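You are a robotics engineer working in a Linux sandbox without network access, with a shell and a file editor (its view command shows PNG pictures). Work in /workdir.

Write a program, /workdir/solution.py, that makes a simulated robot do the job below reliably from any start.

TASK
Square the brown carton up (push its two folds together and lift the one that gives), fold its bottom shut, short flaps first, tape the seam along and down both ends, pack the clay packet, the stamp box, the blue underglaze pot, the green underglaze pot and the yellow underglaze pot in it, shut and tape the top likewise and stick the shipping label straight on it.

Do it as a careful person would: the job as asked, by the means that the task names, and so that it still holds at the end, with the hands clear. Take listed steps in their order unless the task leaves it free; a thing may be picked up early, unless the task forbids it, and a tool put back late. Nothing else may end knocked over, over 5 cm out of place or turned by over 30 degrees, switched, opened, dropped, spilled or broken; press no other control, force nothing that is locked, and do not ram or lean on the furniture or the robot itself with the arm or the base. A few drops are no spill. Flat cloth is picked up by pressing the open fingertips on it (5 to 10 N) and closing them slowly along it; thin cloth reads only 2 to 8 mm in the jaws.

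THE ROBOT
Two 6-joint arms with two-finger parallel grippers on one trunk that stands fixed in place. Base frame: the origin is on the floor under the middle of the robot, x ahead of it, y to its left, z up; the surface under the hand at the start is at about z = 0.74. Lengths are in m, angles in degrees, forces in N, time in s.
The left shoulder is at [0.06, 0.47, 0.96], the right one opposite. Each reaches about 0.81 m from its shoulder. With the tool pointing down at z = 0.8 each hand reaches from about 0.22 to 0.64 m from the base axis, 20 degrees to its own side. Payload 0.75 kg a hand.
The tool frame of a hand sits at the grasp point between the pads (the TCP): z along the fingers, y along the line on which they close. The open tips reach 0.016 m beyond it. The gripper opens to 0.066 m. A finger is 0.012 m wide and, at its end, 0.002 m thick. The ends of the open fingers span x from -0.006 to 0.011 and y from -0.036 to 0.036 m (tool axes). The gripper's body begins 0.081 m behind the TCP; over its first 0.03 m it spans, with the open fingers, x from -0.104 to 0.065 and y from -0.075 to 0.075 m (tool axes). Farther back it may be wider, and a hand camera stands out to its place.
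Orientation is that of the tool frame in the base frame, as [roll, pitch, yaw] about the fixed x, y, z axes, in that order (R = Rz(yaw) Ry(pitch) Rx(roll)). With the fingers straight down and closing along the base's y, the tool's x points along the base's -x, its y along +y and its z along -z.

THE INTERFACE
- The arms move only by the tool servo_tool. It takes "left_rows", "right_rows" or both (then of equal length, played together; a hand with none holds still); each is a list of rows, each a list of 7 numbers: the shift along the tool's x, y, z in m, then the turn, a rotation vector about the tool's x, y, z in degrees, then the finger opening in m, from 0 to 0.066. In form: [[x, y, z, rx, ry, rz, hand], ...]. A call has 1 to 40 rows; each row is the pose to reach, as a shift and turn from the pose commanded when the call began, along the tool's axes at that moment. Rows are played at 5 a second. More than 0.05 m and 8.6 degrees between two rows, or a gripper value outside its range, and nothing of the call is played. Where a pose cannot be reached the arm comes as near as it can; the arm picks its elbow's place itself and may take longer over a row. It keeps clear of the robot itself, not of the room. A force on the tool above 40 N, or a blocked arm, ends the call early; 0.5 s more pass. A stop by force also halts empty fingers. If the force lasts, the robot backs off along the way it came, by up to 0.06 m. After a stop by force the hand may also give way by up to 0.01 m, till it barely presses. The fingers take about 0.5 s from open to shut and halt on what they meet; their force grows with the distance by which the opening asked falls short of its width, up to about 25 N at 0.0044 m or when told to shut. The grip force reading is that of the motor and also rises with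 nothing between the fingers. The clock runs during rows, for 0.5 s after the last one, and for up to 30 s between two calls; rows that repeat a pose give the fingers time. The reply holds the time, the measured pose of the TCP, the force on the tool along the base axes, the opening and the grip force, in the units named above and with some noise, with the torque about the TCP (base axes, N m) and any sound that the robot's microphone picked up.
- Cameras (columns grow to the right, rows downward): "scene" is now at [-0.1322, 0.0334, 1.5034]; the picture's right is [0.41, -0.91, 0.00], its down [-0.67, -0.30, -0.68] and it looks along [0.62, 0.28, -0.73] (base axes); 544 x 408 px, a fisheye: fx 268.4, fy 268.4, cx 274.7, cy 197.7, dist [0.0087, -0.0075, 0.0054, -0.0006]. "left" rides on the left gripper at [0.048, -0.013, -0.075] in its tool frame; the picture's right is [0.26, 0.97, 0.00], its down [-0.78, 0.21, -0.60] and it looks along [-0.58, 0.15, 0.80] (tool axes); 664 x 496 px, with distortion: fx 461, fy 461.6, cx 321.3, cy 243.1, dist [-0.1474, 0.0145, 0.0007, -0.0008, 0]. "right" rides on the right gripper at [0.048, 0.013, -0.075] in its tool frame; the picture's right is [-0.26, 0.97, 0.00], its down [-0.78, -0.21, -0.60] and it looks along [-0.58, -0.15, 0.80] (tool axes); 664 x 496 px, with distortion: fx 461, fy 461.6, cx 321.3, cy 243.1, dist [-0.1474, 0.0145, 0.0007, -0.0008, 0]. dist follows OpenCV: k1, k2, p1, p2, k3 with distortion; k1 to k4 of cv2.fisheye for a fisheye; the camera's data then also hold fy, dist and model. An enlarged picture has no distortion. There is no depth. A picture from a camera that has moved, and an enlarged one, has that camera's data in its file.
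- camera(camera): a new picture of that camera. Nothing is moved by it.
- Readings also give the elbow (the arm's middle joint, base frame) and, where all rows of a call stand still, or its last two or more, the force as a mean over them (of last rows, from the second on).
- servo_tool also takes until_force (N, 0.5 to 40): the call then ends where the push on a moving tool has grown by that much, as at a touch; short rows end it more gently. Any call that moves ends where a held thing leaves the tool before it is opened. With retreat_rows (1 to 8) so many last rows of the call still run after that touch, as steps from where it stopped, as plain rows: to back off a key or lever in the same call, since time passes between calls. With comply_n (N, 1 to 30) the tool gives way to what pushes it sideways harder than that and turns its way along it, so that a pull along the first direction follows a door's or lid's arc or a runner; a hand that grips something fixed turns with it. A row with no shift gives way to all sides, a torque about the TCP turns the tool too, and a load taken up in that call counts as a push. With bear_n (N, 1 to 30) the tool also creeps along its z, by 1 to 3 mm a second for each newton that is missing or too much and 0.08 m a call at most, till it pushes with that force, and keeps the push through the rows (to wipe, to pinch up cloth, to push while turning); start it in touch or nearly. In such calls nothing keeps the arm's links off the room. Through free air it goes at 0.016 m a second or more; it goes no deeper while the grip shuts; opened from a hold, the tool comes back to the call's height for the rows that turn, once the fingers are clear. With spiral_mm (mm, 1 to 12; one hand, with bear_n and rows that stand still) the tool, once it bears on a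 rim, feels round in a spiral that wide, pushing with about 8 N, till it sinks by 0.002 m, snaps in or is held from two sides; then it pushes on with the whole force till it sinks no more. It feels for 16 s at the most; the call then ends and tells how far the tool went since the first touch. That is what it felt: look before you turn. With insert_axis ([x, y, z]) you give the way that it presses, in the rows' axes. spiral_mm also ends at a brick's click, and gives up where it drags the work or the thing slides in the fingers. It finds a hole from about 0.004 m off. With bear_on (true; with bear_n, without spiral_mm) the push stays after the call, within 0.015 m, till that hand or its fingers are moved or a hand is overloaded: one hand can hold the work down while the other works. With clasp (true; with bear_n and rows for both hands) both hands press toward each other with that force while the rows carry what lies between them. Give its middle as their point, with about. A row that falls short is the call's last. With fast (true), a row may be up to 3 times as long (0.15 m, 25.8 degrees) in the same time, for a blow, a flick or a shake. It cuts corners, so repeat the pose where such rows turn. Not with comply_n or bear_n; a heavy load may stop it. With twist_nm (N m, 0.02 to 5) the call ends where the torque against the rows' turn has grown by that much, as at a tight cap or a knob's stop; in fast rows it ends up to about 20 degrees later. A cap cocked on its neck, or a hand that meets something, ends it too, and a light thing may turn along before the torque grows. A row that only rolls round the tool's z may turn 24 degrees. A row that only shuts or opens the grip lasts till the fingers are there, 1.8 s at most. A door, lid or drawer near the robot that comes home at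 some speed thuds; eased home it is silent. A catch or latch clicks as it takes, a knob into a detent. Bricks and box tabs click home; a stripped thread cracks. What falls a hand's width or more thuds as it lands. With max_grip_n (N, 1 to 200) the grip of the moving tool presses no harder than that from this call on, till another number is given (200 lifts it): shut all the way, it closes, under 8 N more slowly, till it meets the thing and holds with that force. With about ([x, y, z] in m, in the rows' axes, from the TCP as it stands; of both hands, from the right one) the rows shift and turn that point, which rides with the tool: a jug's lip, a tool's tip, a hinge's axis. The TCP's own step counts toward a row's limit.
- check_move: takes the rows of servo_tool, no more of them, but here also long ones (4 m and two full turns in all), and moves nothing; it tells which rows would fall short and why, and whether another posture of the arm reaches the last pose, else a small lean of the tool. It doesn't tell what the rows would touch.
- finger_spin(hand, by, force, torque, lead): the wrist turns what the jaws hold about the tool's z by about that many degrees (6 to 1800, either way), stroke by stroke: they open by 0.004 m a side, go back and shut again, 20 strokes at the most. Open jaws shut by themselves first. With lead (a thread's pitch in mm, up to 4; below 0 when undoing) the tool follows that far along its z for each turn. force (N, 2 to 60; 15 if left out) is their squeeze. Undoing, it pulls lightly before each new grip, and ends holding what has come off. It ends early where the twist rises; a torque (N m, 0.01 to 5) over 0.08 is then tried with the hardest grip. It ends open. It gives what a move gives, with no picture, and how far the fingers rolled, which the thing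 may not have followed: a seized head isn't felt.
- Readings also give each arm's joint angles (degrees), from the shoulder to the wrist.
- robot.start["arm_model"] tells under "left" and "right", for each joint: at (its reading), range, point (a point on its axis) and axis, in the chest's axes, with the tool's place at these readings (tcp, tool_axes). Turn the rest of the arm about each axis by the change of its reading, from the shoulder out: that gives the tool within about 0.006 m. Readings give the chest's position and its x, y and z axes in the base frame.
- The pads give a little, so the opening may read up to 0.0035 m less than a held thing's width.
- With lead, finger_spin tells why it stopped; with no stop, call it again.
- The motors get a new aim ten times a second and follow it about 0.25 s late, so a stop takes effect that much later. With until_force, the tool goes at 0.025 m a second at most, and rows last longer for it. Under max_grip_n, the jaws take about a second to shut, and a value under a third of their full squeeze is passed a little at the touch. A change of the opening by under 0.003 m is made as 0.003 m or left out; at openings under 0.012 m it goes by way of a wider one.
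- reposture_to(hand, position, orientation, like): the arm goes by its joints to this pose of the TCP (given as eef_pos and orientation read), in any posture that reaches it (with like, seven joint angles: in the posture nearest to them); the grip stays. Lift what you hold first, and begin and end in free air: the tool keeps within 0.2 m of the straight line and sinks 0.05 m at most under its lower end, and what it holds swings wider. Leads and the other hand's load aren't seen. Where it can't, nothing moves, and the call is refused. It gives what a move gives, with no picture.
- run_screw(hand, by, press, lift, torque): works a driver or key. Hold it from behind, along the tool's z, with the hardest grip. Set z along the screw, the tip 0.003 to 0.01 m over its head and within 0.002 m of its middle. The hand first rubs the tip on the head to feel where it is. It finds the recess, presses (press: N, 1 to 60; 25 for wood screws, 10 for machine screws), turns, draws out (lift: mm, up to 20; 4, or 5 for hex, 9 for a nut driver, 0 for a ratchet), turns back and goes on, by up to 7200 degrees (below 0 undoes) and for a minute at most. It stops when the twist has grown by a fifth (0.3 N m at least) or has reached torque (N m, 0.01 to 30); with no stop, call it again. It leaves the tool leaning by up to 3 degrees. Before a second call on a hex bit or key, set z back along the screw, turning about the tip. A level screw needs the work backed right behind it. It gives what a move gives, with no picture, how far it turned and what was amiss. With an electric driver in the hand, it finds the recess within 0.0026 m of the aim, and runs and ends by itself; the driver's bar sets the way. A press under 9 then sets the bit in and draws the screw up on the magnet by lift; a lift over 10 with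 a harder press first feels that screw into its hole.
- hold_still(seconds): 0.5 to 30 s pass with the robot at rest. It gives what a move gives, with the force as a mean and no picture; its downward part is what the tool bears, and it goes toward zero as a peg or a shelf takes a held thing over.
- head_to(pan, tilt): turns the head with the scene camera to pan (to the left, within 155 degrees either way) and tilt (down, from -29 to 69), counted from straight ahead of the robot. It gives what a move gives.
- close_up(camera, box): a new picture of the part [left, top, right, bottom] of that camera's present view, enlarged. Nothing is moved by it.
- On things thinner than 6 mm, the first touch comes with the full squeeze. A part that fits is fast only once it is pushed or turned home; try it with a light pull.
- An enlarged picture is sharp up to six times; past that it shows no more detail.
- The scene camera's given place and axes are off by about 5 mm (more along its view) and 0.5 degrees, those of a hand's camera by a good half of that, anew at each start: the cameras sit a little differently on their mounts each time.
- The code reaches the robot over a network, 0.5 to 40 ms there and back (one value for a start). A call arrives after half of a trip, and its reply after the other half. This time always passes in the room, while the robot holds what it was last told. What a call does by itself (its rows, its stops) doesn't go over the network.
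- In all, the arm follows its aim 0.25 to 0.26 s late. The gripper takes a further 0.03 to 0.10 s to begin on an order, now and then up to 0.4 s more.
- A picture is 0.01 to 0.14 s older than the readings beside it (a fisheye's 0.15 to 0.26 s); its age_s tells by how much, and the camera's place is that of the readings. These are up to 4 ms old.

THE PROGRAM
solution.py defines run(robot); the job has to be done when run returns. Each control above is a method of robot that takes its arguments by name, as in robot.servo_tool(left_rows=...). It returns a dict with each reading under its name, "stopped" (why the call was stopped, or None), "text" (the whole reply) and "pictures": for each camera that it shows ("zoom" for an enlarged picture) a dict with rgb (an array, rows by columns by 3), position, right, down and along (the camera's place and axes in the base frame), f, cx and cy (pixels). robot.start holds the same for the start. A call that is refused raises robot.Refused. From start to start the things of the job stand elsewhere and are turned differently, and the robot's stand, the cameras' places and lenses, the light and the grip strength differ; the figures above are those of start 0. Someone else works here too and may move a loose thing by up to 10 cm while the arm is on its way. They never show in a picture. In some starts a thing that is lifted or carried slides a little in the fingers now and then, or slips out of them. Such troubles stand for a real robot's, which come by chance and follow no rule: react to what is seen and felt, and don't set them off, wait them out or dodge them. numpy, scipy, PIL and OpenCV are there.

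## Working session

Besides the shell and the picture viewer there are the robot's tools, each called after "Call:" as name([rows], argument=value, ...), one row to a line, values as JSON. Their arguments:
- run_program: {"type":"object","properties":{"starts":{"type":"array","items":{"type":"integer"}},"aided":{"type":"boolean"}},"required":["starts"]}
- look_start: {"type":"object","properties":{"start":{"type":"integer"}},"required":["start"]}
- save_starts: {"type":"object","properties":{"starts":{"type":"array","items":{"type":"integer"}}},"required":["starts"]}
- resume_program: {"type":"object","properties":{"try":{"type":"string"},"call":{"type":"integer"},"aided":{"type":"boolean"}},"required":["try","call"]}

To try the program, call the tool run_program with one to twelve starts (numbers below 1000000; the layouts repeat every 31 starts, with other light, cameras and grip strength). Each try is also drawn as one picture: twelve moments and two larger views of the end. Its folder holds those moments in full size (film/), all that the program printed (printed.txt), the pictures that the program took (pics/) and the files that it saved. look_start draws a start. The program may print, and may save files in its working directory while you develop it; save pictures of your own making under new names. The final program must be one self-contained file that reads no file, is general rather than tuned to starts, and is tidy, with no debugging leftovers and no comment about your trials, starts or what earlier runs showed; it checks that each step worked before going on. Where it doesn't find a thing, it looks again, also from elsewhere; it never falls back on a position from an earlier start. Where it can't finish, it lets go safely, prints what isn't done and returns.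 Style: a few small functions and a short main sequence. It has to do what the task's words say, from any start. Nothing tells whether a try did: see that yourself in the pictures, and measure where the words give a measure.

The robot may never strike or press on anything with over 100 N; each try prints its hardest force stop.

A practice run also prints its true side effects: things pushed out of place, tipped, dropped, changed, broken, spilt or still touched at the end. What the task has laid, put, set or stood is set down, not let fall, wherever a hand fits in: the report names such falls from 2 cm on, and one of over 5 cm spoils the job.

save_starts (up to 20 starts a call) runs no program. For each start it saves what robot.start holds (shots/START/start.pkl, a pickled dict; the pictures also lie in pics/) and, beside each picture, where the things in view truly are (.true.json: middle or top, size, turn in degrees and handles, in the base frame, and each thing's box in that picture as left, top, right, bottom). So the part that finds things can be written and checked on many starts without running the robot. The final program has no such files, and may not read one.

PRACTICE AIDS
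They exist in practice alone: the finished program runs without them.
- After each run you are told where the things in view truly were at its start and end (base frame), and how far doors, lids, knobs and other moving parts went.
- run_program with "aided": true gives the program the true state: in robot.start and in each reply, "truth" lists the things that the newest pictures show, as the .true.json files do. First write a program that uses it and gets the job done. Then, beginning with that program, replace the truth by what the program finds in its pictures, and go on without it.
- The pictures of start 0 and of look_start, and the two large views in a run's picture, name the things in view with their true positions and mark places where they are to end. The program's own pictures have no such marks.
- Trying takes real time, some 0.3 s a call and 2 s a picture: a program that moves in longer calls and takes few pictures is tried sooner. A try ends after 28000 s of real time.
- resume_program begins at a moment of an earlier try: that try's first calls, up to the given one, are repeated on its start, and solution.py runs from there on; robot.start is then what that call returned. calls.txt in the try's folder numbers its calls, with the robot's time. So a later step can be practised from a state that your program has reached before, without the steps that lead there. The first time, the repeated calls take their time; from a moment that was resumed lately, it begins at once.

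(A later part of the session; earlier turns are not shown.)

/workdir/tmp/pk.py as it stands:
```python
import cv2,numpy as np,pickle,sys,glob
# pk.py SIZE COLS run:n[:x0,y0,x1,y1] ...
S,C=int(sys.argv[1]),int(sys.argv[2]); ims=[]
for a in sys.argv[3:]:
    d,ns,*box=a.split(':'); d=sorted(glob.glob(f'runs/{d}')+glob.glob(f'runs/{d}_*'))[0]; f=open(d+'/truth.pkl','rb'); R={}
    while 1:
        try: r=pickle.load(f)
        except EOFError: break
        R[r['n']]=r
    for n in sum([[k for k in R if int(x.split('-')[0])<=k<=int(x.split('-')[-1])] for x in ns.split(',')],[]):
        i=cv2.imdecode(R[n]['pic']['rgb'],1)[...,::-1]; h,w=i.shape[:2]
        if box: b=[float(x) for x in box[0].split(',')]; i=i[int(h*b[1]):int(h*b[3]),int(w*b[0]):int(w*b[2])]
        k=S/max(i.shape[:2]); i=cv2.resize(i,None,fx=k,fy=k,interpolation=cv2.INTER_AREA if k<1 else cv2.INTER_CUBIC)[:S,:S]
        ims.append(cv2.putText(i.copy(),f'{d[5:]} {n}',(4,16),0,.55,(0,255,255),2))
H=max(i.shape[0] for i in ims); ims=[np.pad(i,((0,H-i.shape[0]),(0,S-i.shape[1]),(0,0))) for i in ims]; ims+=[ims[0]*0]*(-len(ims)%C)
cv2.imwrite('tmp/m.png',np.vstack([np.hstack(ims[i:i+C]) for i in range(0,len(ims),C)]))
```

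```bash
cd /workdir && cat dev/p0_base.py | sed -n '95,393p'; ls runs/132_start53/pics | tail -30; python3 tmp/pk.py 500 3 132_start53:477,487,510,547,602,609
```

```text
# ---------------------------------------------------------------- arms

UPPER_ARM, FOREARM, HAND, BEND = 0.3058, 0.3, 0.1997, 11.27
TIP, OPEN, REACH = 0.016, 0.066, 0.58
JOINT_RANGE = np.array([[-172, 172], [-100, 68], [5, 175], [-172, 172], [-102, 124], [-172, 172]])
STIFFNESS = vec(75, 230, 160, 100, 170, 12)
FRICTION = vec(0.25, 0.5, 0.38, 0.14, 0.12, 0.38)
SAG = vec(0, 0.4, 0.1, 0, 0, 0)

# A waypoint: place, axes, opening, and the force that the hand is to exert. None keeps what was.
Way = namedtuple('Way', 'p R grip push', defaults=(None,) * 4)


class Arm:
    """The readings, the aim and the kinematics of one arm."""

    def __init__(self, side, reply):
        self.side, self.sign = side, 1 if side == 'left' else -1
        self.shoulder = vec(0.06, 0.47 * self.sign, 0.96)
        self.errors = np.zeros(12)  # of the joints' readings, of the camera's place and of its axes
        self.hold(0, ZERO, ZERO)
        self.read(reply)
        self.aim_here(min(self.width, OPEN))

    def read(self, reply):
        key = self.side + '_'
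        if key + 'eef_pos' in reply:
            self.as_read = (np.array(reply[key + 'eef_pos']), Rotation.from_euler('xyz', reply[key + 'orientation'], degrees=True).as_matrix())
            self.force = np.array(reply[key + 'contact_force'])
            self.width = reply[key + 'width']
            self.q = np.array(reply[key + 'joint angles'])[[0, 1, 3, 4, 5, 6]]
            self.p, self.R = self.amended(*self.as_read, self.q, self.errors)

    def amended(self, p, R, q, errors):
        """The true place and axes of something on the hand that is read at p, R."""
        (p0, R0), (p1, R1) = self.chain(q)[:2], self.chain(q + errors[:6])[:2]
        return p1 + R1 @ R0.T @ (p - p0), R1 @ R0.T @ R

    def camera(self, picture, q, errors):
        """The hand's picture with its camera where it truly is."""
        tool = self.chain(q)[1]
        p, turn = self.amended(picture['position'] + tool @ errors[6:9], turned(tool @ errors[9:]), q, errors)
        return repositioned(picture, p, turn)

    def hold(self, weight, middle, lever):
        """The weight in the hand, its middle and the point that pushes (tool axes)."""
        self.weight, self.middle, self.lever = weight, middle, lever

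    def aim_here(self, grip):
        self.goal = Way(self.p, self.R, grip, ZERO)
        self.command = self.as_read
        self.goal_q, self.slack = self.q + self.errors[:6], np.zeros(6)

    def chain(self, q):
        """The tool's place and axes, the joints' axes and a point on each."""
        base = rot(Z, -self.sign * q[0])
        elbow = self.shoulder + base @ rot(Y, q[1] + BEND) @ Z * UPPER_ARM
        fore = base @ rot(Y, q[1] + q[2])
        wrist = elbow + fore @ Z * FOREARM
        roll = fore @ rot(Z, -self.sign * q[3])
        R = roll @ rot(Y, q[4]) @ rot(Z, -self.sign * q[5])
        axes = [-self.sign * Z, base @ Y, base @ Y, -self.sign * fore @ Z, roll @ Y, -self.sign * R @ Z]
        return wrist + R @ Z * HAND, R, np.array(axes), np.array([self.shoulder] * 2 + [elbow] + [wrist] * 3)

    def solve(self, p, R, near=None):
        """Joint angles for a pose (those nearest to near, else with the wrist bent down), or None."""
        w = p - R @ Z * HAND - self.shoulder
        d = norm(w)
        if not 0.1 < d < UPPER_ARM + FOREARM - 0.003:
            return None
        lean = np.degrees(np.arctan2(norm(w[:2]), w[2]))
        upper = lean - np.degrees(np.arccos((UPPER_ARM ** 2 + d * d - FOREARM ** 2) / (2 * UPPER_ARM * d))) - BEND
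        fore = lean + np.degrees(np.arccos((FOREARM ** 2 + d * d - UPPER_ARM ** 2) / (2 * FOREARM * d)))
        M = (rot(Z, azimuth(w)) @ rot(Y, fore)).T @ R
        found = []
        for s in (1, -1):
            q = vec(-self.sign * azimuth(w), upper, fore - upper, -self.sign * azimuth(s * M[:, 2]),
                    s * np.degrees(np.arccos(np.clip(M[2, 2], -1, 1))), -self.sign * azimuth(s * M[2] * (-1, 1, 1)))
            if np.all((q - self.errors[:6] > JOINT_RANGE[:, 0]) & (q - self.errors[:6] < JOINT_RANGE[:, 1])):
                found.append(q)
        return min(found, key=lambda q: q[4] < 0 if near is None else norm(q - near), default=None)

    def compensate(self, way):
        """The pose to command so that the soft joints come to rest at way and exert its push."""
        q = self.solve(way.p, way.R, self.goal_q)
        if q is None:
            return self.amended(way.p, way.R, self.goal_q, -self.errors)
        self.slack = np.clip(self.slack + (q - self.goal_q) * 4, -FRICTION, FRICTION)
        self.goal_q = q
        _, _, axes, points = self.chain(q)
        torque = sum(np.sum(axes * np.cross(way.p + way.R @ at - points, force), axis=1)
                     for at, force in ((self.lever, way.push), (self.middle, Z * self.weight)))
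        return self.chain(q - self.errors[:6] + self.slack - SAG + np.degrees(torque / STIFFNESS))[:2]

    def trim(self, gain=0.8):
        """Take what the free arm misses its goal by as an offset of the command."""
        p, R = self.command
        self.command = (p + gain * (self.p - self.goal.p), turned(gain * rotvec(self.R @ self.goal.R.T)) @ R)

    def tip(self):
        return self.p + self.R @ Z * TIP

    def reaches(self, way):
        """Whether the arm gets there at ease, with its wrist bent down."""
        if not 0.2 < norm(way.p - way.R @ Z * HAND - self.shoulder) < 0.594:
            return False
        q = self.solve(way.p, way.R)
        return q is not None and q[1] < 66.5 and 15 < q[4] < 118 and abs(q[5]) < 150

    def touch(self, point, R, grip=None, push=None):
        """The waypoint with the fingertips at point; the hand leans from R as far as its reach needs."""
        axis = np.cross(R @ Z, point - self.shoulder)
        for lean in range(45):
            leant = rot(axis, lean) @ R
            wrist = point - leant @ Z * (HAND + TIP) - self.shoulder
            if norm(wrist) < REACH + min(0, 0.15 * (wrist[2] + 0.03)):
                break
        return Way(point - leant @ Z * TIP, leant, grip, push)


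def between(a, b, t):
    return Way(a.p + (b.p - a.p) * t, turned(rotvec(b.R @ a.R.T) * t) @ a.R, b.grip, a.push + (b.push - a.push) * t)


def at_tip(point, R, grip=None, push=None, across=0.0):
    """The waypoint that puts the fingertips (or the point across from their middle) at point."""
    return Way(point - R @ vec(0, across, TIP), R, grip, push)


class Robot:
    """Both arms and the cameras."""

    def __init__(self, api):
        self.api = api
        self.left, self.right = Arm('left', api.start), Arm('right', api.start)
        self.arms = (self.left, self.right)
        self.scene, self.correction, self.heard = None, None, []

    def call(self, name, **arguments):
        reply = getattr(self.api, name)(**arguments)
        for arm in self.arms:
            arm.read(reply)
        self.heard += [sound for line in reply['text'].splitlines() if line.startswith('heard:') for sound in line[6:].replace(',', ' ').split()]
        return reply

    def gets_through(self, paths, speed=0.08, turn=30, **options):
        """Play {arm: waypoints} together, waypoint by waypoint. False if the arms were stopped."""
        paths = {arm: [path] if isinstance(path, Way) else list(path) for arm, path in paths.items()}
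        steps, last = [], {arm: arm.goal for arm in paths}
        for i in range(max(map(len, paths.values()))):
            ends = {arm: Way(*(old if new is None else new for new, old in zip(path[min(i, len(path) - 1)], last[arm])))
                    for arm, path in paths.items()}
            seconds = max(max(norm(ends[a].p - last[a].p) / speed, norm(rotvec(ends[a].R @ last[a].R.T)) / turn,
                              norm(ends[a].push - last[a].push) / 15) for a in paths)
            count = max(1, int(np.ceil(seconds * 5 - 1e-6)))
            steps += [{a: between(last[a], ends[a], (k + 1) / count) for a in paths} for k in range(count)]
            last = ends
        while steps:
            part, steps = steps[:32], steps[32:]
            stopped = self.play(part, options)
            if stopped and 'held thing' not in stopped:
                return False
            if stopped and any(arm.weight and arm.side in stopped for arm in paths):
                raise Dropped('a thing slipped out of the hand')
            if stopped:
                misses = [sum(norm(step[arm].p - arm.p) + norm(step[arm].R - arm.R) / 10 for arm in paths) for step in part]
                steps = part[np.argmin(misses) + 1:] + steps
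        return True

    def play(self, steps, options):
        tracks = {arm: [(*arm.compensate(step[arm]), step[arm].grip) for step in steps] for arm in steps[0]}
        gap = max(max(norm(t[0][0] - a.command[0]) / 0.045, norm(rotvec(t[0][1] @ a.command[1].T)) / 8)
                  for a, t in tracks.items())
        rows = {}
        for arm, track in tracks.items():
            p0, R0 = arm.command
            first = [(*between(Way(p0, R0, 0, ZERO), Way(*track[0][:2], 0, ZERO), k / np.ceil(gap))[:2], track[0][2])
                     for k in range(1, int(np.ceil(gap)))]
            rows[arm.side + '_rows'] = [[*map(float, R0.T @ (p - p0)), *map(float, rotvec(R0.T @ R)), float(grip)]
                                        for p, R, grip in first + track]
        reply = self.call('servo_tool', **rows, **options)
        for arm, track in tracks.items():
            arm.goal, arm.command = steps[-1][arm], track[-1][:2]
            if reply['stopped']:
                arm.aim_here(arm.goal.grip)
            elif abs(arm.q[3] - arm.goal_q[3]) > 120:
                arm.goal_q = arm.q + arm.errors[:6]
        return reply['stopped']

    def move(self, paths, speed=0.08, turn=30, **options):
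        if not self.gets_through(paths, speed, turn, **options):
            raise Blocked('an arm met something on its way')

    def fly(self, paths, speed=0.17, turn=36):
        """A move through free air."""
        self.move(paths, speed, turn)
        for arm in paths:
            arm.trim()

    def swing(self, goals, speed=0.17, near=None):
        """Go to {arm: waypoint} by the joints."""
        goals = {arm: arm.touch(way.p + way.R @ Z * TIP, *way[1:]) if arm.solve(way.p, way.R) is None else way for arm, way in goals.items()}
        ends = {arm: arm.solve(way.p, way.R, near) for arm, way in goals.items()}
        if any(q is None for q in ends.values()):
            raise Failure('a pose is out of reach')
        poses = {arm: [arm.chain(arm.goal_q + (q - arm.goal_q) * t)[:2] for t in np.linspace(0, 1, 201)]
                 for arm, q in ends.items()}
        pace = np.max([[max(norm(b[0] - a[0]) / speed, norm(rotvec(b[1] @ a[1].T)) / 36) for a, b in zip(ps, ps[1:])]
                       for ps in poses.values()], axis=0).cumsum()
        marks = np.searchsorted(pace, np.linspace(0, pace[-1], int(pace[-1] * 5.5) + 2)[1:] - 1e-9) + 1
        self.fly({arm: [Way(*ps[k], goals[arm].grip, goals[arm].push) for k in marks] for arm, ps in poses.items()},
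                 speed * 1.1, 39)

    def look(self, pan=-8, tilt=52):
        """Turn the head, and check its camera on the base plate."""
        self.call('head_to', pan=pan, tilt=tilt)
        picture = self.call('camera', camera='scene')['pictures']['scene']
        self.correction = calibration(picture)
        self.scene = corrected(picture, *self.correction)

    def picture(self, arm):
        picture = self.call('camera', camera=arm.side)['pictures'][arm.side]
        return arm.camera(balanced(picture, self.correction[2]), arm.q, arm.errors)

    def zoom(self, point, radius):
        """An enlarged picture from the head's camera of what lies within radius of point."""
        u, v = project(self.scene, point)[0]
        half = radius / norm(point - self.scene['position']) * self.scene['f']
        height, width = self.scene['rgb'].shape[:2]
        box = [max(0, u - half), max(0, v - half), min(width - 1, u + half), min(height - 1, v + half)]
        return corrected(self.call('close_up', camera='scene', box=[int(b) for b in box])['pictures']['zoom'], *self.correction)

    def rest(self, *arms):
        """Take these arms up and out of the way."""
        goals = {arm: Way(vec(0.3, 0.47 * arm.sign, 1.08), DOWN, OPEN, ZERO) for arm in arms}
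        if all(norm(arm.goal.p - way.p) < 0.001 for arm, way in goals.items()):
            return
        low = [arm for arm in arms if arm.goal.p[2] < 1.0]
        if low:
            self.fly({arm: arm.touch(level(arm.tip(), min(1.02, arm.p[2] + 0.12)), arm.goal.R, None, ZERO) for arm in low})
        self.swing(goals)

    def back_off(self, *arms):
        """Set down what these hands hold, open them, draw them back the way they point and take them away."""
        for arm in arms:
            if arm.weight:
                arm.hold(0, ZERO, ZERO)
                self.gets_through({arm: Way(level(arm.p, TABLE + 0.03), arm.R, None, ZERO)}, 0.04, until_force=14)
        self.gets_through({arm: [Way(arm.p, arm.R, min(OPEN, arm.width + 0.025), ZERO)] * 4 + [arm.touch(arm.tip() - arm.R @ Z * 0.06 + Z * 0.02, arm.R)]
                           for arm in arms}, 0.06, max_grip_n=200)
        self.rest(*arms)

    def find(self, name, finder, point, radius, free=()):
        """What finder makes of a picture round point; failing that, with the free arms away and the head turned."""
        for attempt in range(3):
            if attempt:
                if free:
                    self.rest(*free)
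                self.look(-8 + 12 * (-1) ** attempt, 52 + 2 * attempt)
            found = finder(self.zoom(point, radius + 0.05 * attempt))
            if found:
                return found
        raise Failure(f'the {name} is not to be seen')


# ---------------------------------------------------------------- cameras

def lens(picture):
    matrix = np.array([[picture['f'], 0, picture['cx']], [0, picture.get('fy', picture['f']), picture['cy']], [0, 0, 1]])
    axes = np.array([picture['right'], picture['down'], picture['along']], float)
    return matrix, np.array(picture.get('dist', np.zeros(5)), float), axes


def repositioned(picture, position, turn):
    return dict(picture, position=position, **{axis: turn @ picture[axis] for axis in ('right', 'down', 'along')})


def project(picture, points):
    matrix, dist, axes = lens(picture)
    q = (np.reshape(points, (-1, 3)) - picture['position']) @ axes.T
    flat = q[:, :2] / np.maximum(q[:, 2:], 1e-3)
    if picture.get('model') == 'fisheye':
        return cv2.fisheye.distortPoints(flat[:, None], matrix, dist)[:, 0]
    r2 = np.minimum(np.sum(flat ** 2, axis=1, keepdims=True), 2)
    return flat * (1 + dist[0] * r2 + dist[1] * r2 ** 2) * matrix.diagonal()[:2] + matrix[:2, 2]


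def rays(picture, pixels):
    matrix, dist, axes = lens(picture)
    undistort = cv2.fisheye.undistortPoints if picture.get('model') == 'fisheye' else cv2.undistortPoints
    flat = undistort(np.array(pixels, float).reshape(-1, 1, 2), matrix, dist)[:, 0]
    return flat @ axes[:2] + axes[2]


def on_level(picture, pixels, z):
    d = rays(picture, pixels)
    return picture['position'] + d * ((z - picture['position'][2]) / d[:, 2:])
608_zoom.json
608_zoom.png
612_zoom.json
612_zoom.png
614_zoom.json
614_zoom.png
616_zoom.json
616_zoom.png
619_zoom.json
619_zoom.png
621_zoom.json
621_zoom.png
626_zoom.json
626_zoom.png
651_zoom.json
651_zoom.png
654_zoom.json
654_zoom.png
655_zoom.json
655_zoom.png
661_zoom.json
661_zoom.png
662_zoom.json
662_zoom.png
669_zoom.json
669_zoom.png
670_zoom.json
670_zoom.png
676_zoom.json
676_zoom.png
```

View /workdir/tmp/m.png

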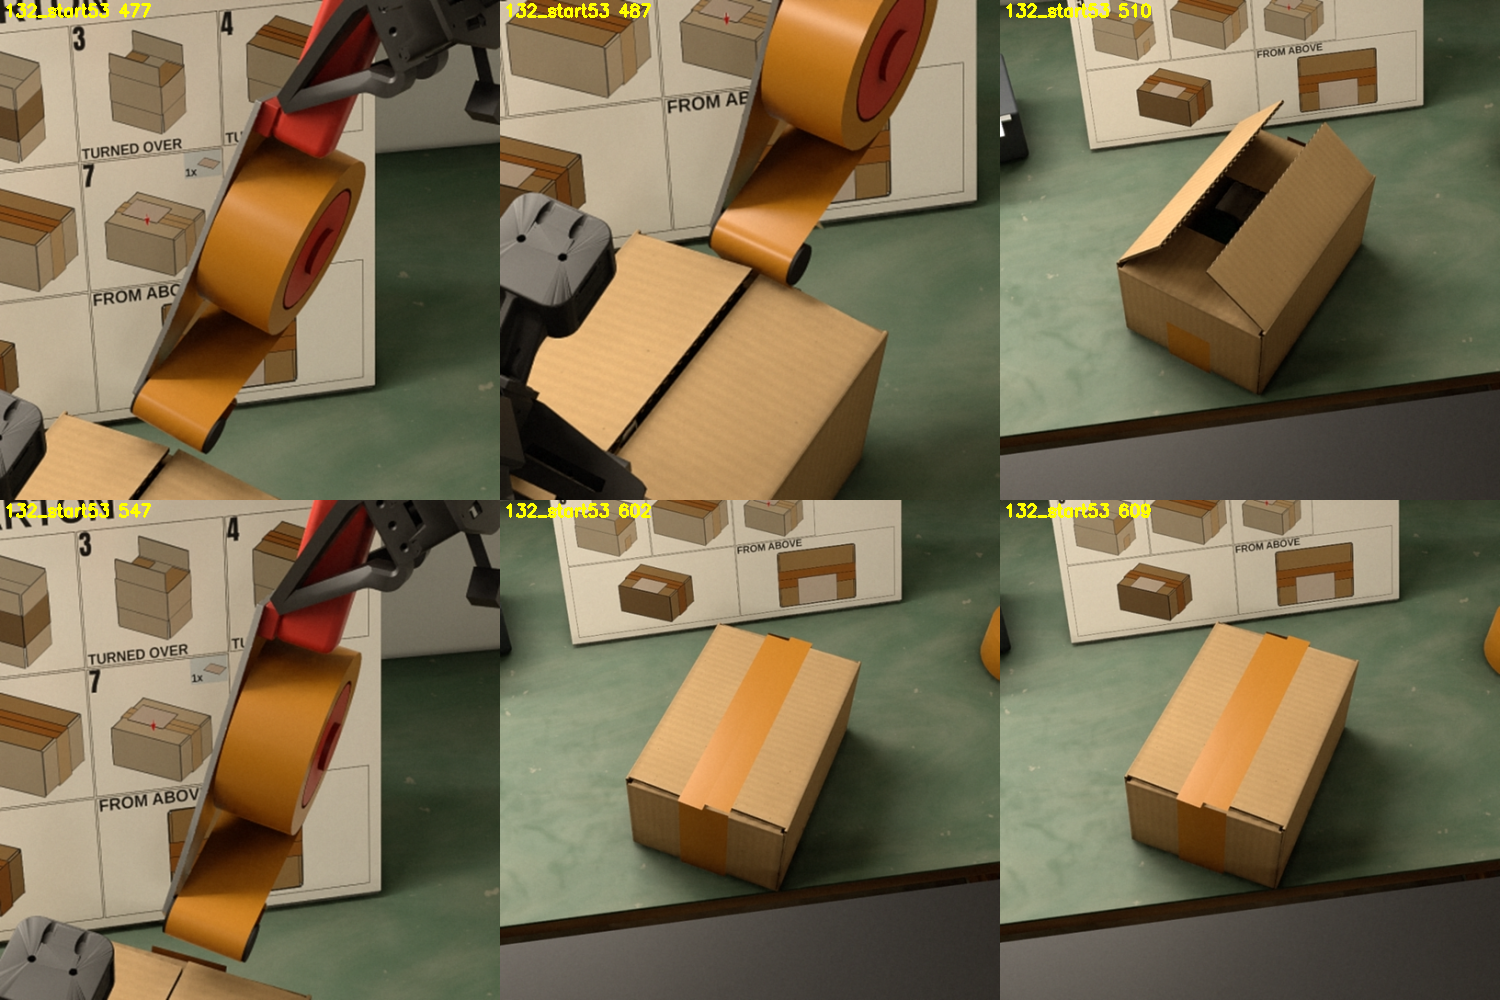

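```bash
cd /workdir && sed -n '1,14p' runs/132_start53/log.txt | cut -c1-250; grep -n "seen.*held" runs/132_start53/log.txt; grep -n -A12 "seen.*held" runs/132_start53/log.txt | sed -n '1,14p' | cut -c1-200; cat dev/p1_true.py; grep -n -A42 "^def find_held_gun" dev/p1_sight.py; cat tmp/gs.py
```

```text
## cal 7
24 errors left [ 0.9 -0.6  0.9 -1.6 -1.9 -2.8] -5,2,5 34 of 35
40 errors right [ 0.1 -0.2 -0.4  2.  -1.9 -0.8] -1,2,-3 35 of 35
## clear 40
   seen yellow pot ('1,0,0', 0, np.float64(0.7), 0.046)
   grip 0.039
   ! 50 persist>clear_the_table>shift>set_down>gets_through stopped in row 3 (left hand): the force on the tool changed by as much as was asked; the commanded pose now lies on the row's line, as far along as the tool got
50 L p275,540,778 e0,0,0 r0,0,0 f2,2,-1 w39 q-19,8,146,2,27,-15 |
   down L p275,540,778 e0,0,0 r0,0,0 f2,2,-1 w39 q-19,8,146,2,27,-15 |
   seen clay packet ('1,-1,0', -1, np.float64(0.68), 0.038)
   grip 0.0518
   ! 62 persist>clear_the_table>shift>set_down>gets_through stopped in row 3 (left hand): the force on the tool changed by as much as was asked; the commanded pose now lies on the row's line, as far along as the tool got
62 L p355,540,775 e0,0,0 r0,0,0 f0,0,1 w52 q-14,18,130,2,34,-11 |
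   down L p355,540,775 e0,0,0 r0,0,0 f0,0,1 w52 q-14,18,130,2,34,-11 |
64:206 seen -102,-19,33 held -17,0,-17 -2,7,-1
223:477 seen -104,0,39 held -11,1,-20 -2,15,-1
268:547 seen -100,-15,43 held -9,1,-26 -4,13,-3
64:206 seen -102,-19,33 held -17,0,-17 -2,7,-1
65--155,40 115 pv 8 0 true -160,4,35 be 114 ln 0 f 6,-7,-8 l:114,-3,-60
66--150,-42 134 pv 9 1 true -153,10,-46 be 133 ln 1 f 9,-7,-5 l:114,-3,-60
67--126,-42 134 pv 8 0 true -130,7,-55 be 134 ln 0 f -9,8,-4 l:114,-3,-60
68-   ! 211 persist>seal>tape>roll_tape>roll_up_far_end>go>gets_through heard: rip
69--125,-32 134,9 pv 8 -5 true -123,9,-43 be 130 ln 0 f -11,4,-5 l:114,-3,-60
70-   ! 212 persist>seal>tape>roll_tape>roll_up_far_end>go>gets_through heard: rip
71--125,8 130,8 pv 9 -7 true -123,10,-8 be 125 ln 0 f -6,0,-8 l:114,-3,-60
72--125,14 124,1 pv 9 -1 true -124,11,1 be 123 ln 1 f -7,6,-3 l:114,-3,-60
73--120,36 116 pv 10 -1 true -126,12,21 be 115 ln 2 f -4,4,-4 l:114,-3,-60
74--94,28 108 pv 10 0 true -100,14,18 be 107 ln 2 f -5,7,-1 l:114,-3,-60
75-   patch score 0.68
76-216 seen -96,11,28 miss 0,0,0
--


# ---------------------------------------------------------------- checking the arms by their cameras

# Where each hand's camera looks at the goods from, and how it is rolled.
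VIEWS = {'left': ((0.25, 0.5, 1.05, 90), (0.4, 0.35, 1.05, 120), (0.35, 0.05, 1.1, 90), (0.25, 0.35, 1.05, -120),
                  (0.25, 0.1, 1.05, -120), (0.4, 0.5, 1.1, -60), (0.6, 0.5, 1.05, -60)),
         'right': ((0.25, -0.2, 1.1, -90), (0.45, -0.3, 1.05, -60), (0.45, -0.15, 1.05, -60), (0.6, -0.25, 1.05, 60),
                   (0.25, 0, 1.05, -150), (0.25, -0.05, 1.05, 90), (0.25, -0.25, 1.05, 120))}
# The usual size of each of an arm's errors.
DOUBT = vec(1.2, 0.4, 0.4, 3, 1.5, 1.5, 0.003, 0.003, 0.003, 0.3, 0.3, 0.3)


def viewpoint(arm, view, target):
    place, mount, along = vec(*view[:3]), vec(0.048, -0.013 * arm.sign, -0.075), vec(-0.58, 0.15 * arm.sign, 0.8)
    R = frame(target - place, x=Z) @ rot(Z, view[3]) @ frame(along, x=X).T
    return Way(place - R @ mount, R, OPEN, ZERO)


def top_of(good):
    return level(good.p, TABLE + good.kind.height)


def pixel_of(picture, good, span):
    seen = fit_good(picture, [good.kind], [good], span, good.kind)
    return project(picture, top_of(seen))[0] if seen else vec(np.nan, np.nan)


def likeliest_errors(arm, shots, goods, pixels):
    """The errors with which the goods come to lie at these pixels of the shots, and how many of them then do."""
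    def misses(v):
        tops = [top_of(good) + level(shift) * 0.0015 for good, shift in zip(goods, v[12:].reshape(-1, 2))]
        return np.array([project(arm.camera(*shot, v[:12] * DOUBT), tops) for shot in shots]) - pixels

    v = np.zeros(12 + 2 * len(goods))
    for loss in ('soft_l1', 'cauchy'):
        v = least_squares(lambda v: np.r_[np.nan_to_num(misses(v)).ravel(), v * 0.7], v, loss=loss, f_scale=1.5).x
    return v[:12] * DOUBT, np.sum(np.linalg.norm(misses(v), axis=-1) < 2)


def learn_errors(bot, arm, goods):
    """Look at the goods from many sides, and find the errors that make these pictures agree with the head's."""
    shots, errors = [], np.zeros(12)
    for view in VIEWS[arm.side]:
        bot.swing({arm: viewpoint(arm, view, np.mean([top_of(good) for good in goods], axis=0))}, 0.22)
        shots.append((bot.picture(arm), arm.q))
    bot.rest(arm)
    for span in (0.07, 0.03, 0.015, 0.008):
        pixels = np.array([[pixel_of(arm.camera(*shot, errors), good, span) for good in goods] for shot in shots])
        errors, agreeing = likeliest_errors(arm, shots, goods, pixels)
    log(bot.n, 'errors', arm.side, errors[:6].round(1), mm(errors[6:9]), agreeing, 'of', np.isfinite(pixels[..., 0]).sum())
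    if agreeing >= 21:
        arm.errors = errors


def true_up(bot, bench):
    for arm in bot.arms * 3:
        if not arm.errors.any():
            bench.see_goods()
            learn_errors(bot, arm, list(bench.goods.values()))
399:def find_held_gun(picture, origin, axes, grip):
400-    """Its origin and its axes, if it hangs about as expected."""
401-    spread = vec(0.002, 0.002, 0.003, 2, 6, 1)
402-    seen, turn, score = max((fit_held(picture, HELD_GUN, 'red', origin, axes, grip, spread * k) for k in (1, 1.4, 1.9)), key=lambda fit: fit[2])
403-    log('   gun score', round(score, 2), mm(seen + turn @ ROLLER - origin - axes @ ROLLER))
404-    return (seen, turn) if score > 0.57 and norm(seen - origin + (turn - axes) @ ROLLER) < 0.05 else None
405-
406-
407-def patch_shift(picture, image, inner, outer):
408-    """The level shift at which the image is full at the inner points and empty at the outer ones, or None."""
409-    steps = np.arange(-0.05, 0.0505, 0.001)
410-    shifts = (steps[:, None, None] * X + steps[:, None] * Y).reshape(-1, 1, 3)
411-    full, empty = (sampled(picture, image, shifts + np.reshape(points, (-1, 3))).mean(axis=1) for points in (inner, outer))
412-    scores = full - empty - np.linalg.norm(shifts[:, 0], axis=1) * 2
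413-    log('   patch score', round(scores.max(), 2))
414-    return shifts[scores.argmax(), 0] if scores.max() > 0.35 else None
415-
416-
417-SPOKES = np.array([heading(a) for a in range(0, 360, 20)])
418-
419-
420-def roller_shift(picture, guess, axes):
421-    """How far the gun's roller is from the guess, going by its black end."""
422-    dark, spokes = np.clip((0.337 - smooth(picture).max(axis=-1)) * 6, 0, 1), SPOKES @ axes.T
423-    end = guess + np.outer(np.where(spokes @ (guess - picture['position']) > 0, 0.028, 0.024), axes @ Z)
424-    return patch_shift(picture, dark, [end + spokes * 0.005, end + spokes * 0.01], end + spokes * 0.015)
425-
426-
427-def hub_shift(picture, guess, axes):
428-    """The same, going by the hub, which is redder than the tape round it."""
429-    hue, saturation, _ = cv2.split(cv2.cvtColor(smooth(picture), cv2.COLOR_RGB2HSV))
430-    red = np.clip((29 - abs(wrap(hue))) / 9, 0, 1) * (saturation > 0.4)
431-    hub, spokes = guess + axes @ (HUB - ROLLER + Z * 0.027), SPOKES @ axes.T
432-    return patch_shift(picture, red, [hub + spokes * 0.018, hub + spokes * 0.032], hub + spokes * 0.046)
433-
434-
435-def tape_shows(picture, box):
436-    """Whether the seam and its line down the near wall differ in colour from the card beside them."""
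437-    lab = cv2.cvtColor(smooth(picture), cv2.COLOR_RGB2Lab)
438-
439-    def differences(points):
440-        on, beside = (sampled(picture, lab, points[:, None] + np.outer(offsets, box.s)).mean(axis=1) for offsets in ((-0.012, 0, 0.012), (-0.045, 0.045)))
441-        return np.linalg.norm(on - beside, axis=1)
import sys,glob,re,numpy as np
o=[]
for d in sorted(sum([glob.glob(f'runs/{r}_*') for r in sys.argv[1:]],[])):
    L=open(d+'/log.txt').read()
    for m in re.finditer(r'gun score ([\d.]+) (\S+)\n\d+ seen (\S+) held (\S+) (\S+)\n(?:   !.*\n)*-155,40 115 pv (\S+) (\S+) true (\S+)',L):
        v=lambda s:[int(x) for x in s.split(',')]
        t=np.array(v(m[8]))-(-155,0,40); o.append((float(m[1]),*v(m[4]),*v(m[5]),*t,d[5:]))
A=np.array([x[:-1] for x in o]); print(len(A)); print('score hx hy hz rx ry rz et es ez'); print(A.mean(0).round(2)); print(A.std(0).round(2))
print(np.corrcoef(A.T)[-1].round(2))
for x in sorted(o,key=lambda x:x[9]): 
    if abs(x[9]+3)>6: print(*x)
print(np.percentile(A[:,0],[0,5,20,50,90]))
```

```bash
cd /workdir && grep -n -A22 "575 seen\|hub_shift" runs/132_start36/log.txt | head -5; awk '/seen.*held/{c++} c==1' runs/132_start36/log.txt | sed -n '1,52p' | cut -c1-150 | grep -v "heard: rip$\|patch score"
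```

```text
204 seen -113,6,50 held 4,-1,1 -1,7,0
-155,40 115 pv 8 1 true -155,13,41 be 116 ln 1 f 4,-6,-7 l:111,-9,-60
-150,-42 134 pv 8 1 true -148,15,-36 be 135 ln 1 f 2,-1,-3 l:111,-9,-60
-126,-42 134 pv 8 0 true -127,14,-45 be 135 ln 1 f -6,7,-4 l:111,-9,-60
-125,-32 134,9 pv 9 -6 true -126,15,-38 be 129 ln 1 f -10,1,-7 l:111,-9,-60
-125,8 130,8 pv 9 -5 true -112,16,13 be 128 ln 1 f -3,-2,-7 l:111,-9,-60
-125,14 124,1 pv 11 -1 true -114,21,11 be 125 ln 2 f -4,5,-3 l:111,-9,-60
-120,36 116 pv 10 -1 true -120,20,32 be 116 ln 3 f -2,2,-6 l:111,-9,-60
-94,28 108 pv 10 0 true -94,19,27 be 108 ln 3 f -5,7,-2 l:111,-9,-60
214 seen -100,21,28 miss 0,0,0
-94,26 107 pv 11 0 true -94,4,27 be 107 ln -1 f 2,-7,-8 l:111,-9,-60
-94,12 103,1,9 pv 10 2 true -93,3,10 be 104 ln -1 f -4,4,7 l:110,-9,-60
   sunk 0.0006
-75,12 99,1,9 pv 10 2 true -71,1,11 be 101 ln -1 f -2,3,6 l:110,-9,-60
218 seen -71,0,12 miss 0,0,0
-50,12 93,1,9 pv 10 2 true -42,2,10 be 95 ln 0 f -1,5,6 l:110,-9,-60
220 seen -42,0,12 miss 0,0,1
-15,12 84,1,9 pv 10 1 true -8,1,10 be 85 ln 2 f 0,1,4 l:110,-9,-60
222 seen -6,-2,12 miss 0,0,2
20,12 76,1,9 pv 8 1 true 28,-1,9 be 77 ln 0 f -3,-4,4 l:111,-10,-60
225 seen 28,-3,12 miss 0,0,2
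55,12 68,1,9 pv 6 0 true 60,-3,9 be 68 ln 0 f -4,-4,5 l:111,-10,-60
227 seen 58,-4,12 miss 4,0,1
   ! 228 persist>seal>tape>roll_tape>roll_along_seam>go>gets_through heard: rip, rip
100,12 61,1,8 pv 5 0 true 102,-8,9 be 60 ln 1 f -4,-3,3 l:112,-9,-60
104,14 60,0,1 pv 6 0 true 103,-9,9 be 60 ln 1 f -5,-5,-8 l:110,-9,-60
110,24 50 pv 5 0 true 108,-12,21 be 50 ln 4 f -6,-5,-6 l:110,-9,-60
112,22 30 pv 5 0 true 106,-10,19 be 30 ln 10 f -1,0,-2 l:110,-9,-60
232 seen 105,-3,22 miss 7,0,1
109,20 29 pv 6 0 true 108,-4,16 be 28 ln 10 f -7,-5,-4 l:110,-9,-60
109,12 28,0,4 pv 6 -1 true 109,-1,10 be 26 ln 10 f -5,-3,2 l:111,-9,-60
124,12 26,0,4 pv 6 0 true 130,-6,-8 be 26 ln 10 f -7,-5,-4 l:111,-9,-60
132,-10 17 pv 6 1 true 129,-4,-16 be 17 ln 10 f -8,-5,-4 l:111,-9,-60
128,-12 14 pv 6 0 true 127,-5,-17 be 14 ln 10 f -1,-2,-3 l:111,-9,-60
126,-15 14,-6 pv 4 1 true 117,-5,-18 be 13 ln 8 f 11,2,-6 l:100,-35,-58
126,-35 19,-6 pv 5 2 true 117,-5,-38 be 18 ln 9 f 12,3,-6 l:100,-35,-60
126,-50 23,-6 pv 5 2 true 116,-7,-51 be 21 ln 9 f 11,4,-6 l:100,-35,-60
```

```bash
cd /workdir && awk '/seen.*held/{c++} c==1' runs/132_start36/log.txt | sed -n '40,66p' | cut -c1-150 | sed 's/persist.*gets_through//'; grep -n "box \|shows" runs/132_start36/log.txt | sed -n '8,22p' | cut -c1-120;  grep -n "box \|shows" runs/132_start86/log.txt | tail -12 | cut -c1-120; grep -n -A22 "^def rep" dev/dbg.py
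```

```text
110,24 50 pv 5 0 true 108,-12,21 be 50 ln 4 f -6,-5,-6 l:110,-9,-60
112,22 30 pv 5 0 true 106,-10,19 be 30 ln 10 f -1,0,-2 l:110,-9,-60
   patch score 0.88
232 seen 105,-3,22 miss 7,0,1
109,20 29 pv 6 0 true 108,-4,16 be 28 ln 10 f -7,-5,-4 l:110,-9,-60
109,12 28,0,4 pv 6 -1 true 109,-1,10 be 26 ln 10 f -5,-3,2 l:111,-9,-60
124,12 26,0,4 pv 6 0 true 130,-6,-8 be 26 ln 10 f -7,-5,-4 l:111,-9,-60
132,-10 17 pv 6 1 true 129,-4,-16 be 17 ln 10 f -8,-5,-4 l:111,-9,-60
128,-12 14 pv 6 0 true 127,-5,-17 be 14 ln 10 f -1,-2,-3 l:111,-9,-60
   ! 240  heard: rip
126,-15 14,-6 pv 4 1 true 117,-5,-18 be 13 ln 8 f 11,2,-6 l:100,-35,-58
126,-35 19,-6 pv 5 2 true 117,-5,-38 be 18 ln 9 f 12,3,-6 l:100,-35,-60
126,-50 23,-6 pv 5 2 true 116,-7,-51 be 21 ln 9 f 11,4,-6 l:100,-35,-60
126,-47 45,-6 pv 5 5 true 118,-6,-55 be 47 ln 6 f 11,4,-5 l:100,-35,-60
   ! 244  heard: snap
126,-47 60,-4 pv 5 6 true 127,-5,-54 be 63 ln 0 f 4,-1,-6 l:99,-34,-60
170,-40 60 pv 5 5 true 187,-10,-46 be 65 ln 1 f -6,-6,-6 l:99,-34,-60
170,70 75 pv 7 4 true 182,-2,62 be 78 ln 1 f 0,2,-7 l:99,-34,-60
   strip True
   back 4,7,0 11
   score 0.074 95,96,89,95
259 box 394,-115,927 142 skew -4 err -1,1 0,-1 95,96,89,95 bb=90 fb=90 rb=96
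   shows 24,24,22,20,18,16,13,9,9,10 18,7,1,0
   score 0.054 96,95,90,92
   score 0.053 103,106,91,93
   score 0.048 101,102,91,88
264 box 394,-118,927 142 skew -4 err 2,2 0,-1 96,95,90,92 bb=90 fb=90 lb=93 rb=96
122:259 box 394,-115,927 142 skew -4 err -1,1 0,-1 95,96,89,95 bb=90 fb=90 rb=96
123:   shows 24,24,22,20,18,16,13,9,9,10 18,7,1,0
127:264 box 394,-118,927 142 skew -4 err 2,2 0,-1 96,95,90,92 bb=90 fb=90 lb=93 rb=96
192:331 box 396,-130,927 148 skew -3 err 0,1 0,0 102,102,92,83 fb=90 lb=93 rb=96
193:   shows 24,24,23,22,21,19,17,15,13,12 16,9,2,3
195:333 box 396,-131,927 148 skew -2 err 1,0 0,0 100,89,97,84 fb=90 lb=93 rb=96
200:341 box 400,-92,927 141 skew -3 err 1,0 -1,0 103,104,93,81 fb=90 rb=96
202:345 box 402,-95,927 141 skew -1 err 3,0 -1,1 98,95,91,92 bb=90 fb=90 lb=93 rb=96
266:412 box 403,-95,927 144 skew -3 err 0,1 0,-1 96,96,90,93 fb=90 rb=96
267:   shows 23,22,20,17,15,11,9,11,14,16 17,17,17,16
272:414 box 405,-96,927 144 skew -1 err 2,-1 0,1 98,97,90,93 fb=90 rb=96
281:424 box 362,-36,851 57 skew 3 err 1,0 -1,0 -1,0,2,-1 
283:432 box 363,61,851 89 skew 1 err 2,-1 0,-2 -1,3,2,-2 
285:439 box 374,63,851 89 skew 2 err 1,1 1,0 -15,0,4,0 
292:459 box 382,69,851 89 skew 3 err 2,0 0,0 -64,0,1,-1 bt=-9
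181:405 box 369,53,851 88 skew 2 err 3,2 0,1 -72,-49,-8,-50 lt=-48 rt=-46
183:414 box 386,-88,851 135 skew 1 err 1,2 -1,0 -67,-18,-6,-14 bt=-8 rt=-15
187:423 box 382,-83,851 135 skew 1 err 0,2 0,-1 -65,90,-7,94 bt=-8 rt=88
196:442 box 380,-93,851 137 skew 2 err 1,1 0,0 37,98,88,88 bt=91 fb=90 ft=38 lb=90 lt=94 rt=96
198:449 box 379,-91,851 137 skew 1 err 0,2 0,-1 91,93,92,94 bt=91 fb=90 ft=91 lb=90 lt=97 rt=104
261:517 box 381,-94,851 137 skew 0 err 0,2 0,-1 93,93,88,94 bt=90 rt=93
262:   shows 25,23,20,16,12,10,12,18,19,18 17,3,2,2
264:522 box 381,-96,851 137 skew 0 err 0,3 0,-1 92,93,86,94 bt=90 fb=90 ft=91 lb=90 lt=97 rt=93
329:590 box 383,-99,851 137 skew 0 err 0,3 -1,-1 93,94,88,93 bt=90 rt=93
330:   shows 25,24,21,17,13,10,11,16,18,18 17,17,17,17
333:592 box 384,-99,851 137 skew 0 err 0,3 -1,-1 93,93,88,93 bt=90 rt=93
343:621 box 381,-98,851 137 skew 1 err 0,1 0,-1 98,80,98,87 bt=90 rt=93
75:def rep(b,box,k=''):
76-    R=b.right; g=b.truth().get('red tape gun'); T=b.truth()
77-    ang=' '.join(sorted(''.join(w[0] for w in n.split()[2:4])+'='+str(round(t['now'])) for n,t in T.items() if 'now' in t and 'back wall' not in n and 'right wall' not in n))
78-    B=lambda p:mm([(np.array(p)-box.top)@a for a in(box.t,box.s,Z)])
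79-    if not g: return log(k,'no gun',ang)
80-    h=np.array(g['handles'][0]); d=unit(np.array(g['centre'])-h); G0=R.R@GUN_GRIP.R.T; gz=unit(np.cross(d,G0[:,1])); gx=cos(11)*d-sin(11)*np.cross(gz,d); gy=np.cross(gz,gx)
81-    e=d@R.R; log(k,'pv',round(54-np.degrees(np.arctan2(e[0],e[2]))),round(np.degrees(np.arcsin(e[1]))+11),'true',B(h+gx*.235+gy*ROLLER[1]),'be',round(np.degrees(np.arctan2(-gx[2],-gx@box.t))),'ln',round(np.degrees(np.arcsin(gx@box.s))),'f',ii([R.force@a for a in(box.t,box.s,Z)]),*[n[0]+':'+B(T['brown carton '+n+' wall']['centre']) for n in('left',) if 'brown carton '+n+' wall' in T],*[x for x in ang.split() if 5<int(x[3:])<87])
82-def loadpic(f):
83-    p = json.load(open(f[:-4] + '.json')); p['rgb'] = cv2.imread(f)[..., ::-1].copy()
84-    for k in ('position', 'right', 'down', 'along'): p[k] = np.array(p[k])
85-    return p
86-def run(api):
87-    b = Robot(api)
88-    try: main(b)
89-    except Failure as e:
90-        import traceback; log('FAILURE', e, [(f.name, f.lineno) for f in traceback.extract_tb(e.__traceback__)][1:])
91-    finally: b.save()
92-def true_goods(b):
93-    b.snap(); out={}
94-    for k,t in b.truth().items():
95-        n=k.replace(' underglaze','')
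96-        if n in GOODS: out[n]=Place(np.array(t['centre']),t['yaw'] if 'pot' not in n else 90)
97-    return out
```

```bash
cd /workdir && python3 tmp/pk.py 500 3 132_start36:260,332,413 132_start86:518,591 132_start36:232; awk '/seen.*held/{c++} c==2' runs/132_start86/log.txt | sed -n '38,62p' | cut -c1-150 | sed 's/persist.*gets_through//';  awk '/seen.*held/{c++} c==3' runs/132_start86/log.txt | sed -n '38,62p' | cut -c1-150 | sed 's/persist.*gets_through//'
```

```text
   ! 485  heard: rip, rip
100,12 61,1,8 pv -1 0 true 104,3,11 be 60 ln 1 f -4,-3,4 l:108,-1,-57
104,14 60,0,1 pv -1 0 true 100,2,15 be 58 ln 1 f -3,-4,-6 l:108,-1,-57
110,24 50 pv -1 0 true 104,3,27 be 49 ln 4 f -5,-3,-4 l:108,-1,-57
112,22 30 pv -1 1 true 104,4,28 be 29 ln 10 f -5,-4,-3 l:108,-1,-57
   patch score 0.89
489 seen 100,13,22 miss -4,0,-3
109,20 29 pv -1 0 true 112,10,28 be 27 ln 10 f -5,-4,-4
109,12 28,0,4 pv -1 1 true 122,6,2 be 28 ln 9 f -6,-4,-3
124,12 26,0,4 pv -1 1 true 136,8,0 be 26 ln 9 f -6,-3,-3
132,-10 17 pv -1 0 true 136,10,-2 be 15 ln 9 f -6,-3,-1
128,-12 14 pv 0 0 true 133,14,0 be 12 ln 10 f -3,-2,-2
126,-15 14,-6 pv -1 1 true 119,13,2 be 11 ln 8 f 9,3,-4
126,-35 19,-6 pv -1 -1 true 116,13,4 be 12 ln 9 f 9,3,1
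126,-50 23,-6 pv -2 -3 true 118,13,4 be 12 ln 9 f 11,3,3
126,-47 45,-6 pv -3 -3 true 116,14,6 be 36 ln 8 f 11,2,7
   ! 501  heard: rip, snap
126,-47 60,-4 pv -8 2 true 123,-10,-25 be 59 ln -6 f 3,-1,-1
170,-40 60 pv -9 1 true 180,-17,-34 be 59 ln -8 f -5,-5,-4
170,70 75 pv -9 1 true 178,-16,72 be 74 ln -9 f 0,0,-7
   strip True
   back 4,6,0 1
   score 0.121 93,93,88,94
517 box 381,-94,851 137 skew 0 err 0,2 0,-1 93,93,88,94 bt=90 rt=93
   shows 25,23,20,16,12,10,12,18,19,18 17,3,2,2
   ! 558  heard: rip, rip
100,12 61,1,8 pv -6 0 true 101,0,10 be 60 ln -1 f -5,-4,4 l:110,-2,-57
104,14 60,0,1 pv -6 0 true 96,-5,12 be 58 ln -2 f -3,-4,-6 l:110,-2,-57
110,24 50 pv -6 0 true 103,-3,27 be 49 ln 2 f -4,-5,-4 l:110,-2,-57
112,22 30 pv -6 0 true 101,-2,28 be 28 ln 7 f -5,-4,-3 l:110,-2,-57
   patch score 0.75
562 seen 95,10,22 miss -1,0,-2
109,20 29 pv -6 0 true 116,5,25 be 27 ln 7 f -6,-3,-2
109,12 28,0,4 pv -6 0 true 124,3,-2 be 28 ln 7 f -6,-4,-2
124,12 26,0,4 pv -6 1 true 139,2,-3 be 26 ln 7 f -6,-5,-2
132,-10 17 pv -6 0 true 139,3,-4 be 15 ln 7 f -6,-3,-2
128,-12 14 pv -6 1 true 137,5,-7 be 13 ln 7 f -6,-4,-1
   ! 570  heard: rip
126,-15 14,-6 pv -6 1 true 122,4,-9 be 12 ln 6 f 10,4,-9
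126,-35 19,-6 pv -7 1 true 122,1,-26 be 16 ln 5 f 11,5,-7
   ! 572  heard: rip
126,-50 23,-6 pv -7 2 true 122,0,-42 be 20 ln 5 f 10,5,-8
126,-47 45,-6 pv -9 4 true 122,-6,-43 be 44 ln 1 f 10,4,-7
   ! 574  heard: snap
126,-47 60,-4 pv -8 4 true 129,-7,-47 be 60 ln -4 f 5,1,-6
170,-40 60 pv -8 5 true 194,-4,-42 be 63 ln -3 f -6,-5,-5
170,70 75 pv -6 4 true 191,2,64 be 76 ln -2 f 1,0,-7
   strip True
   back 2,3,0 1
   score 0.115 93,94,88,93
```

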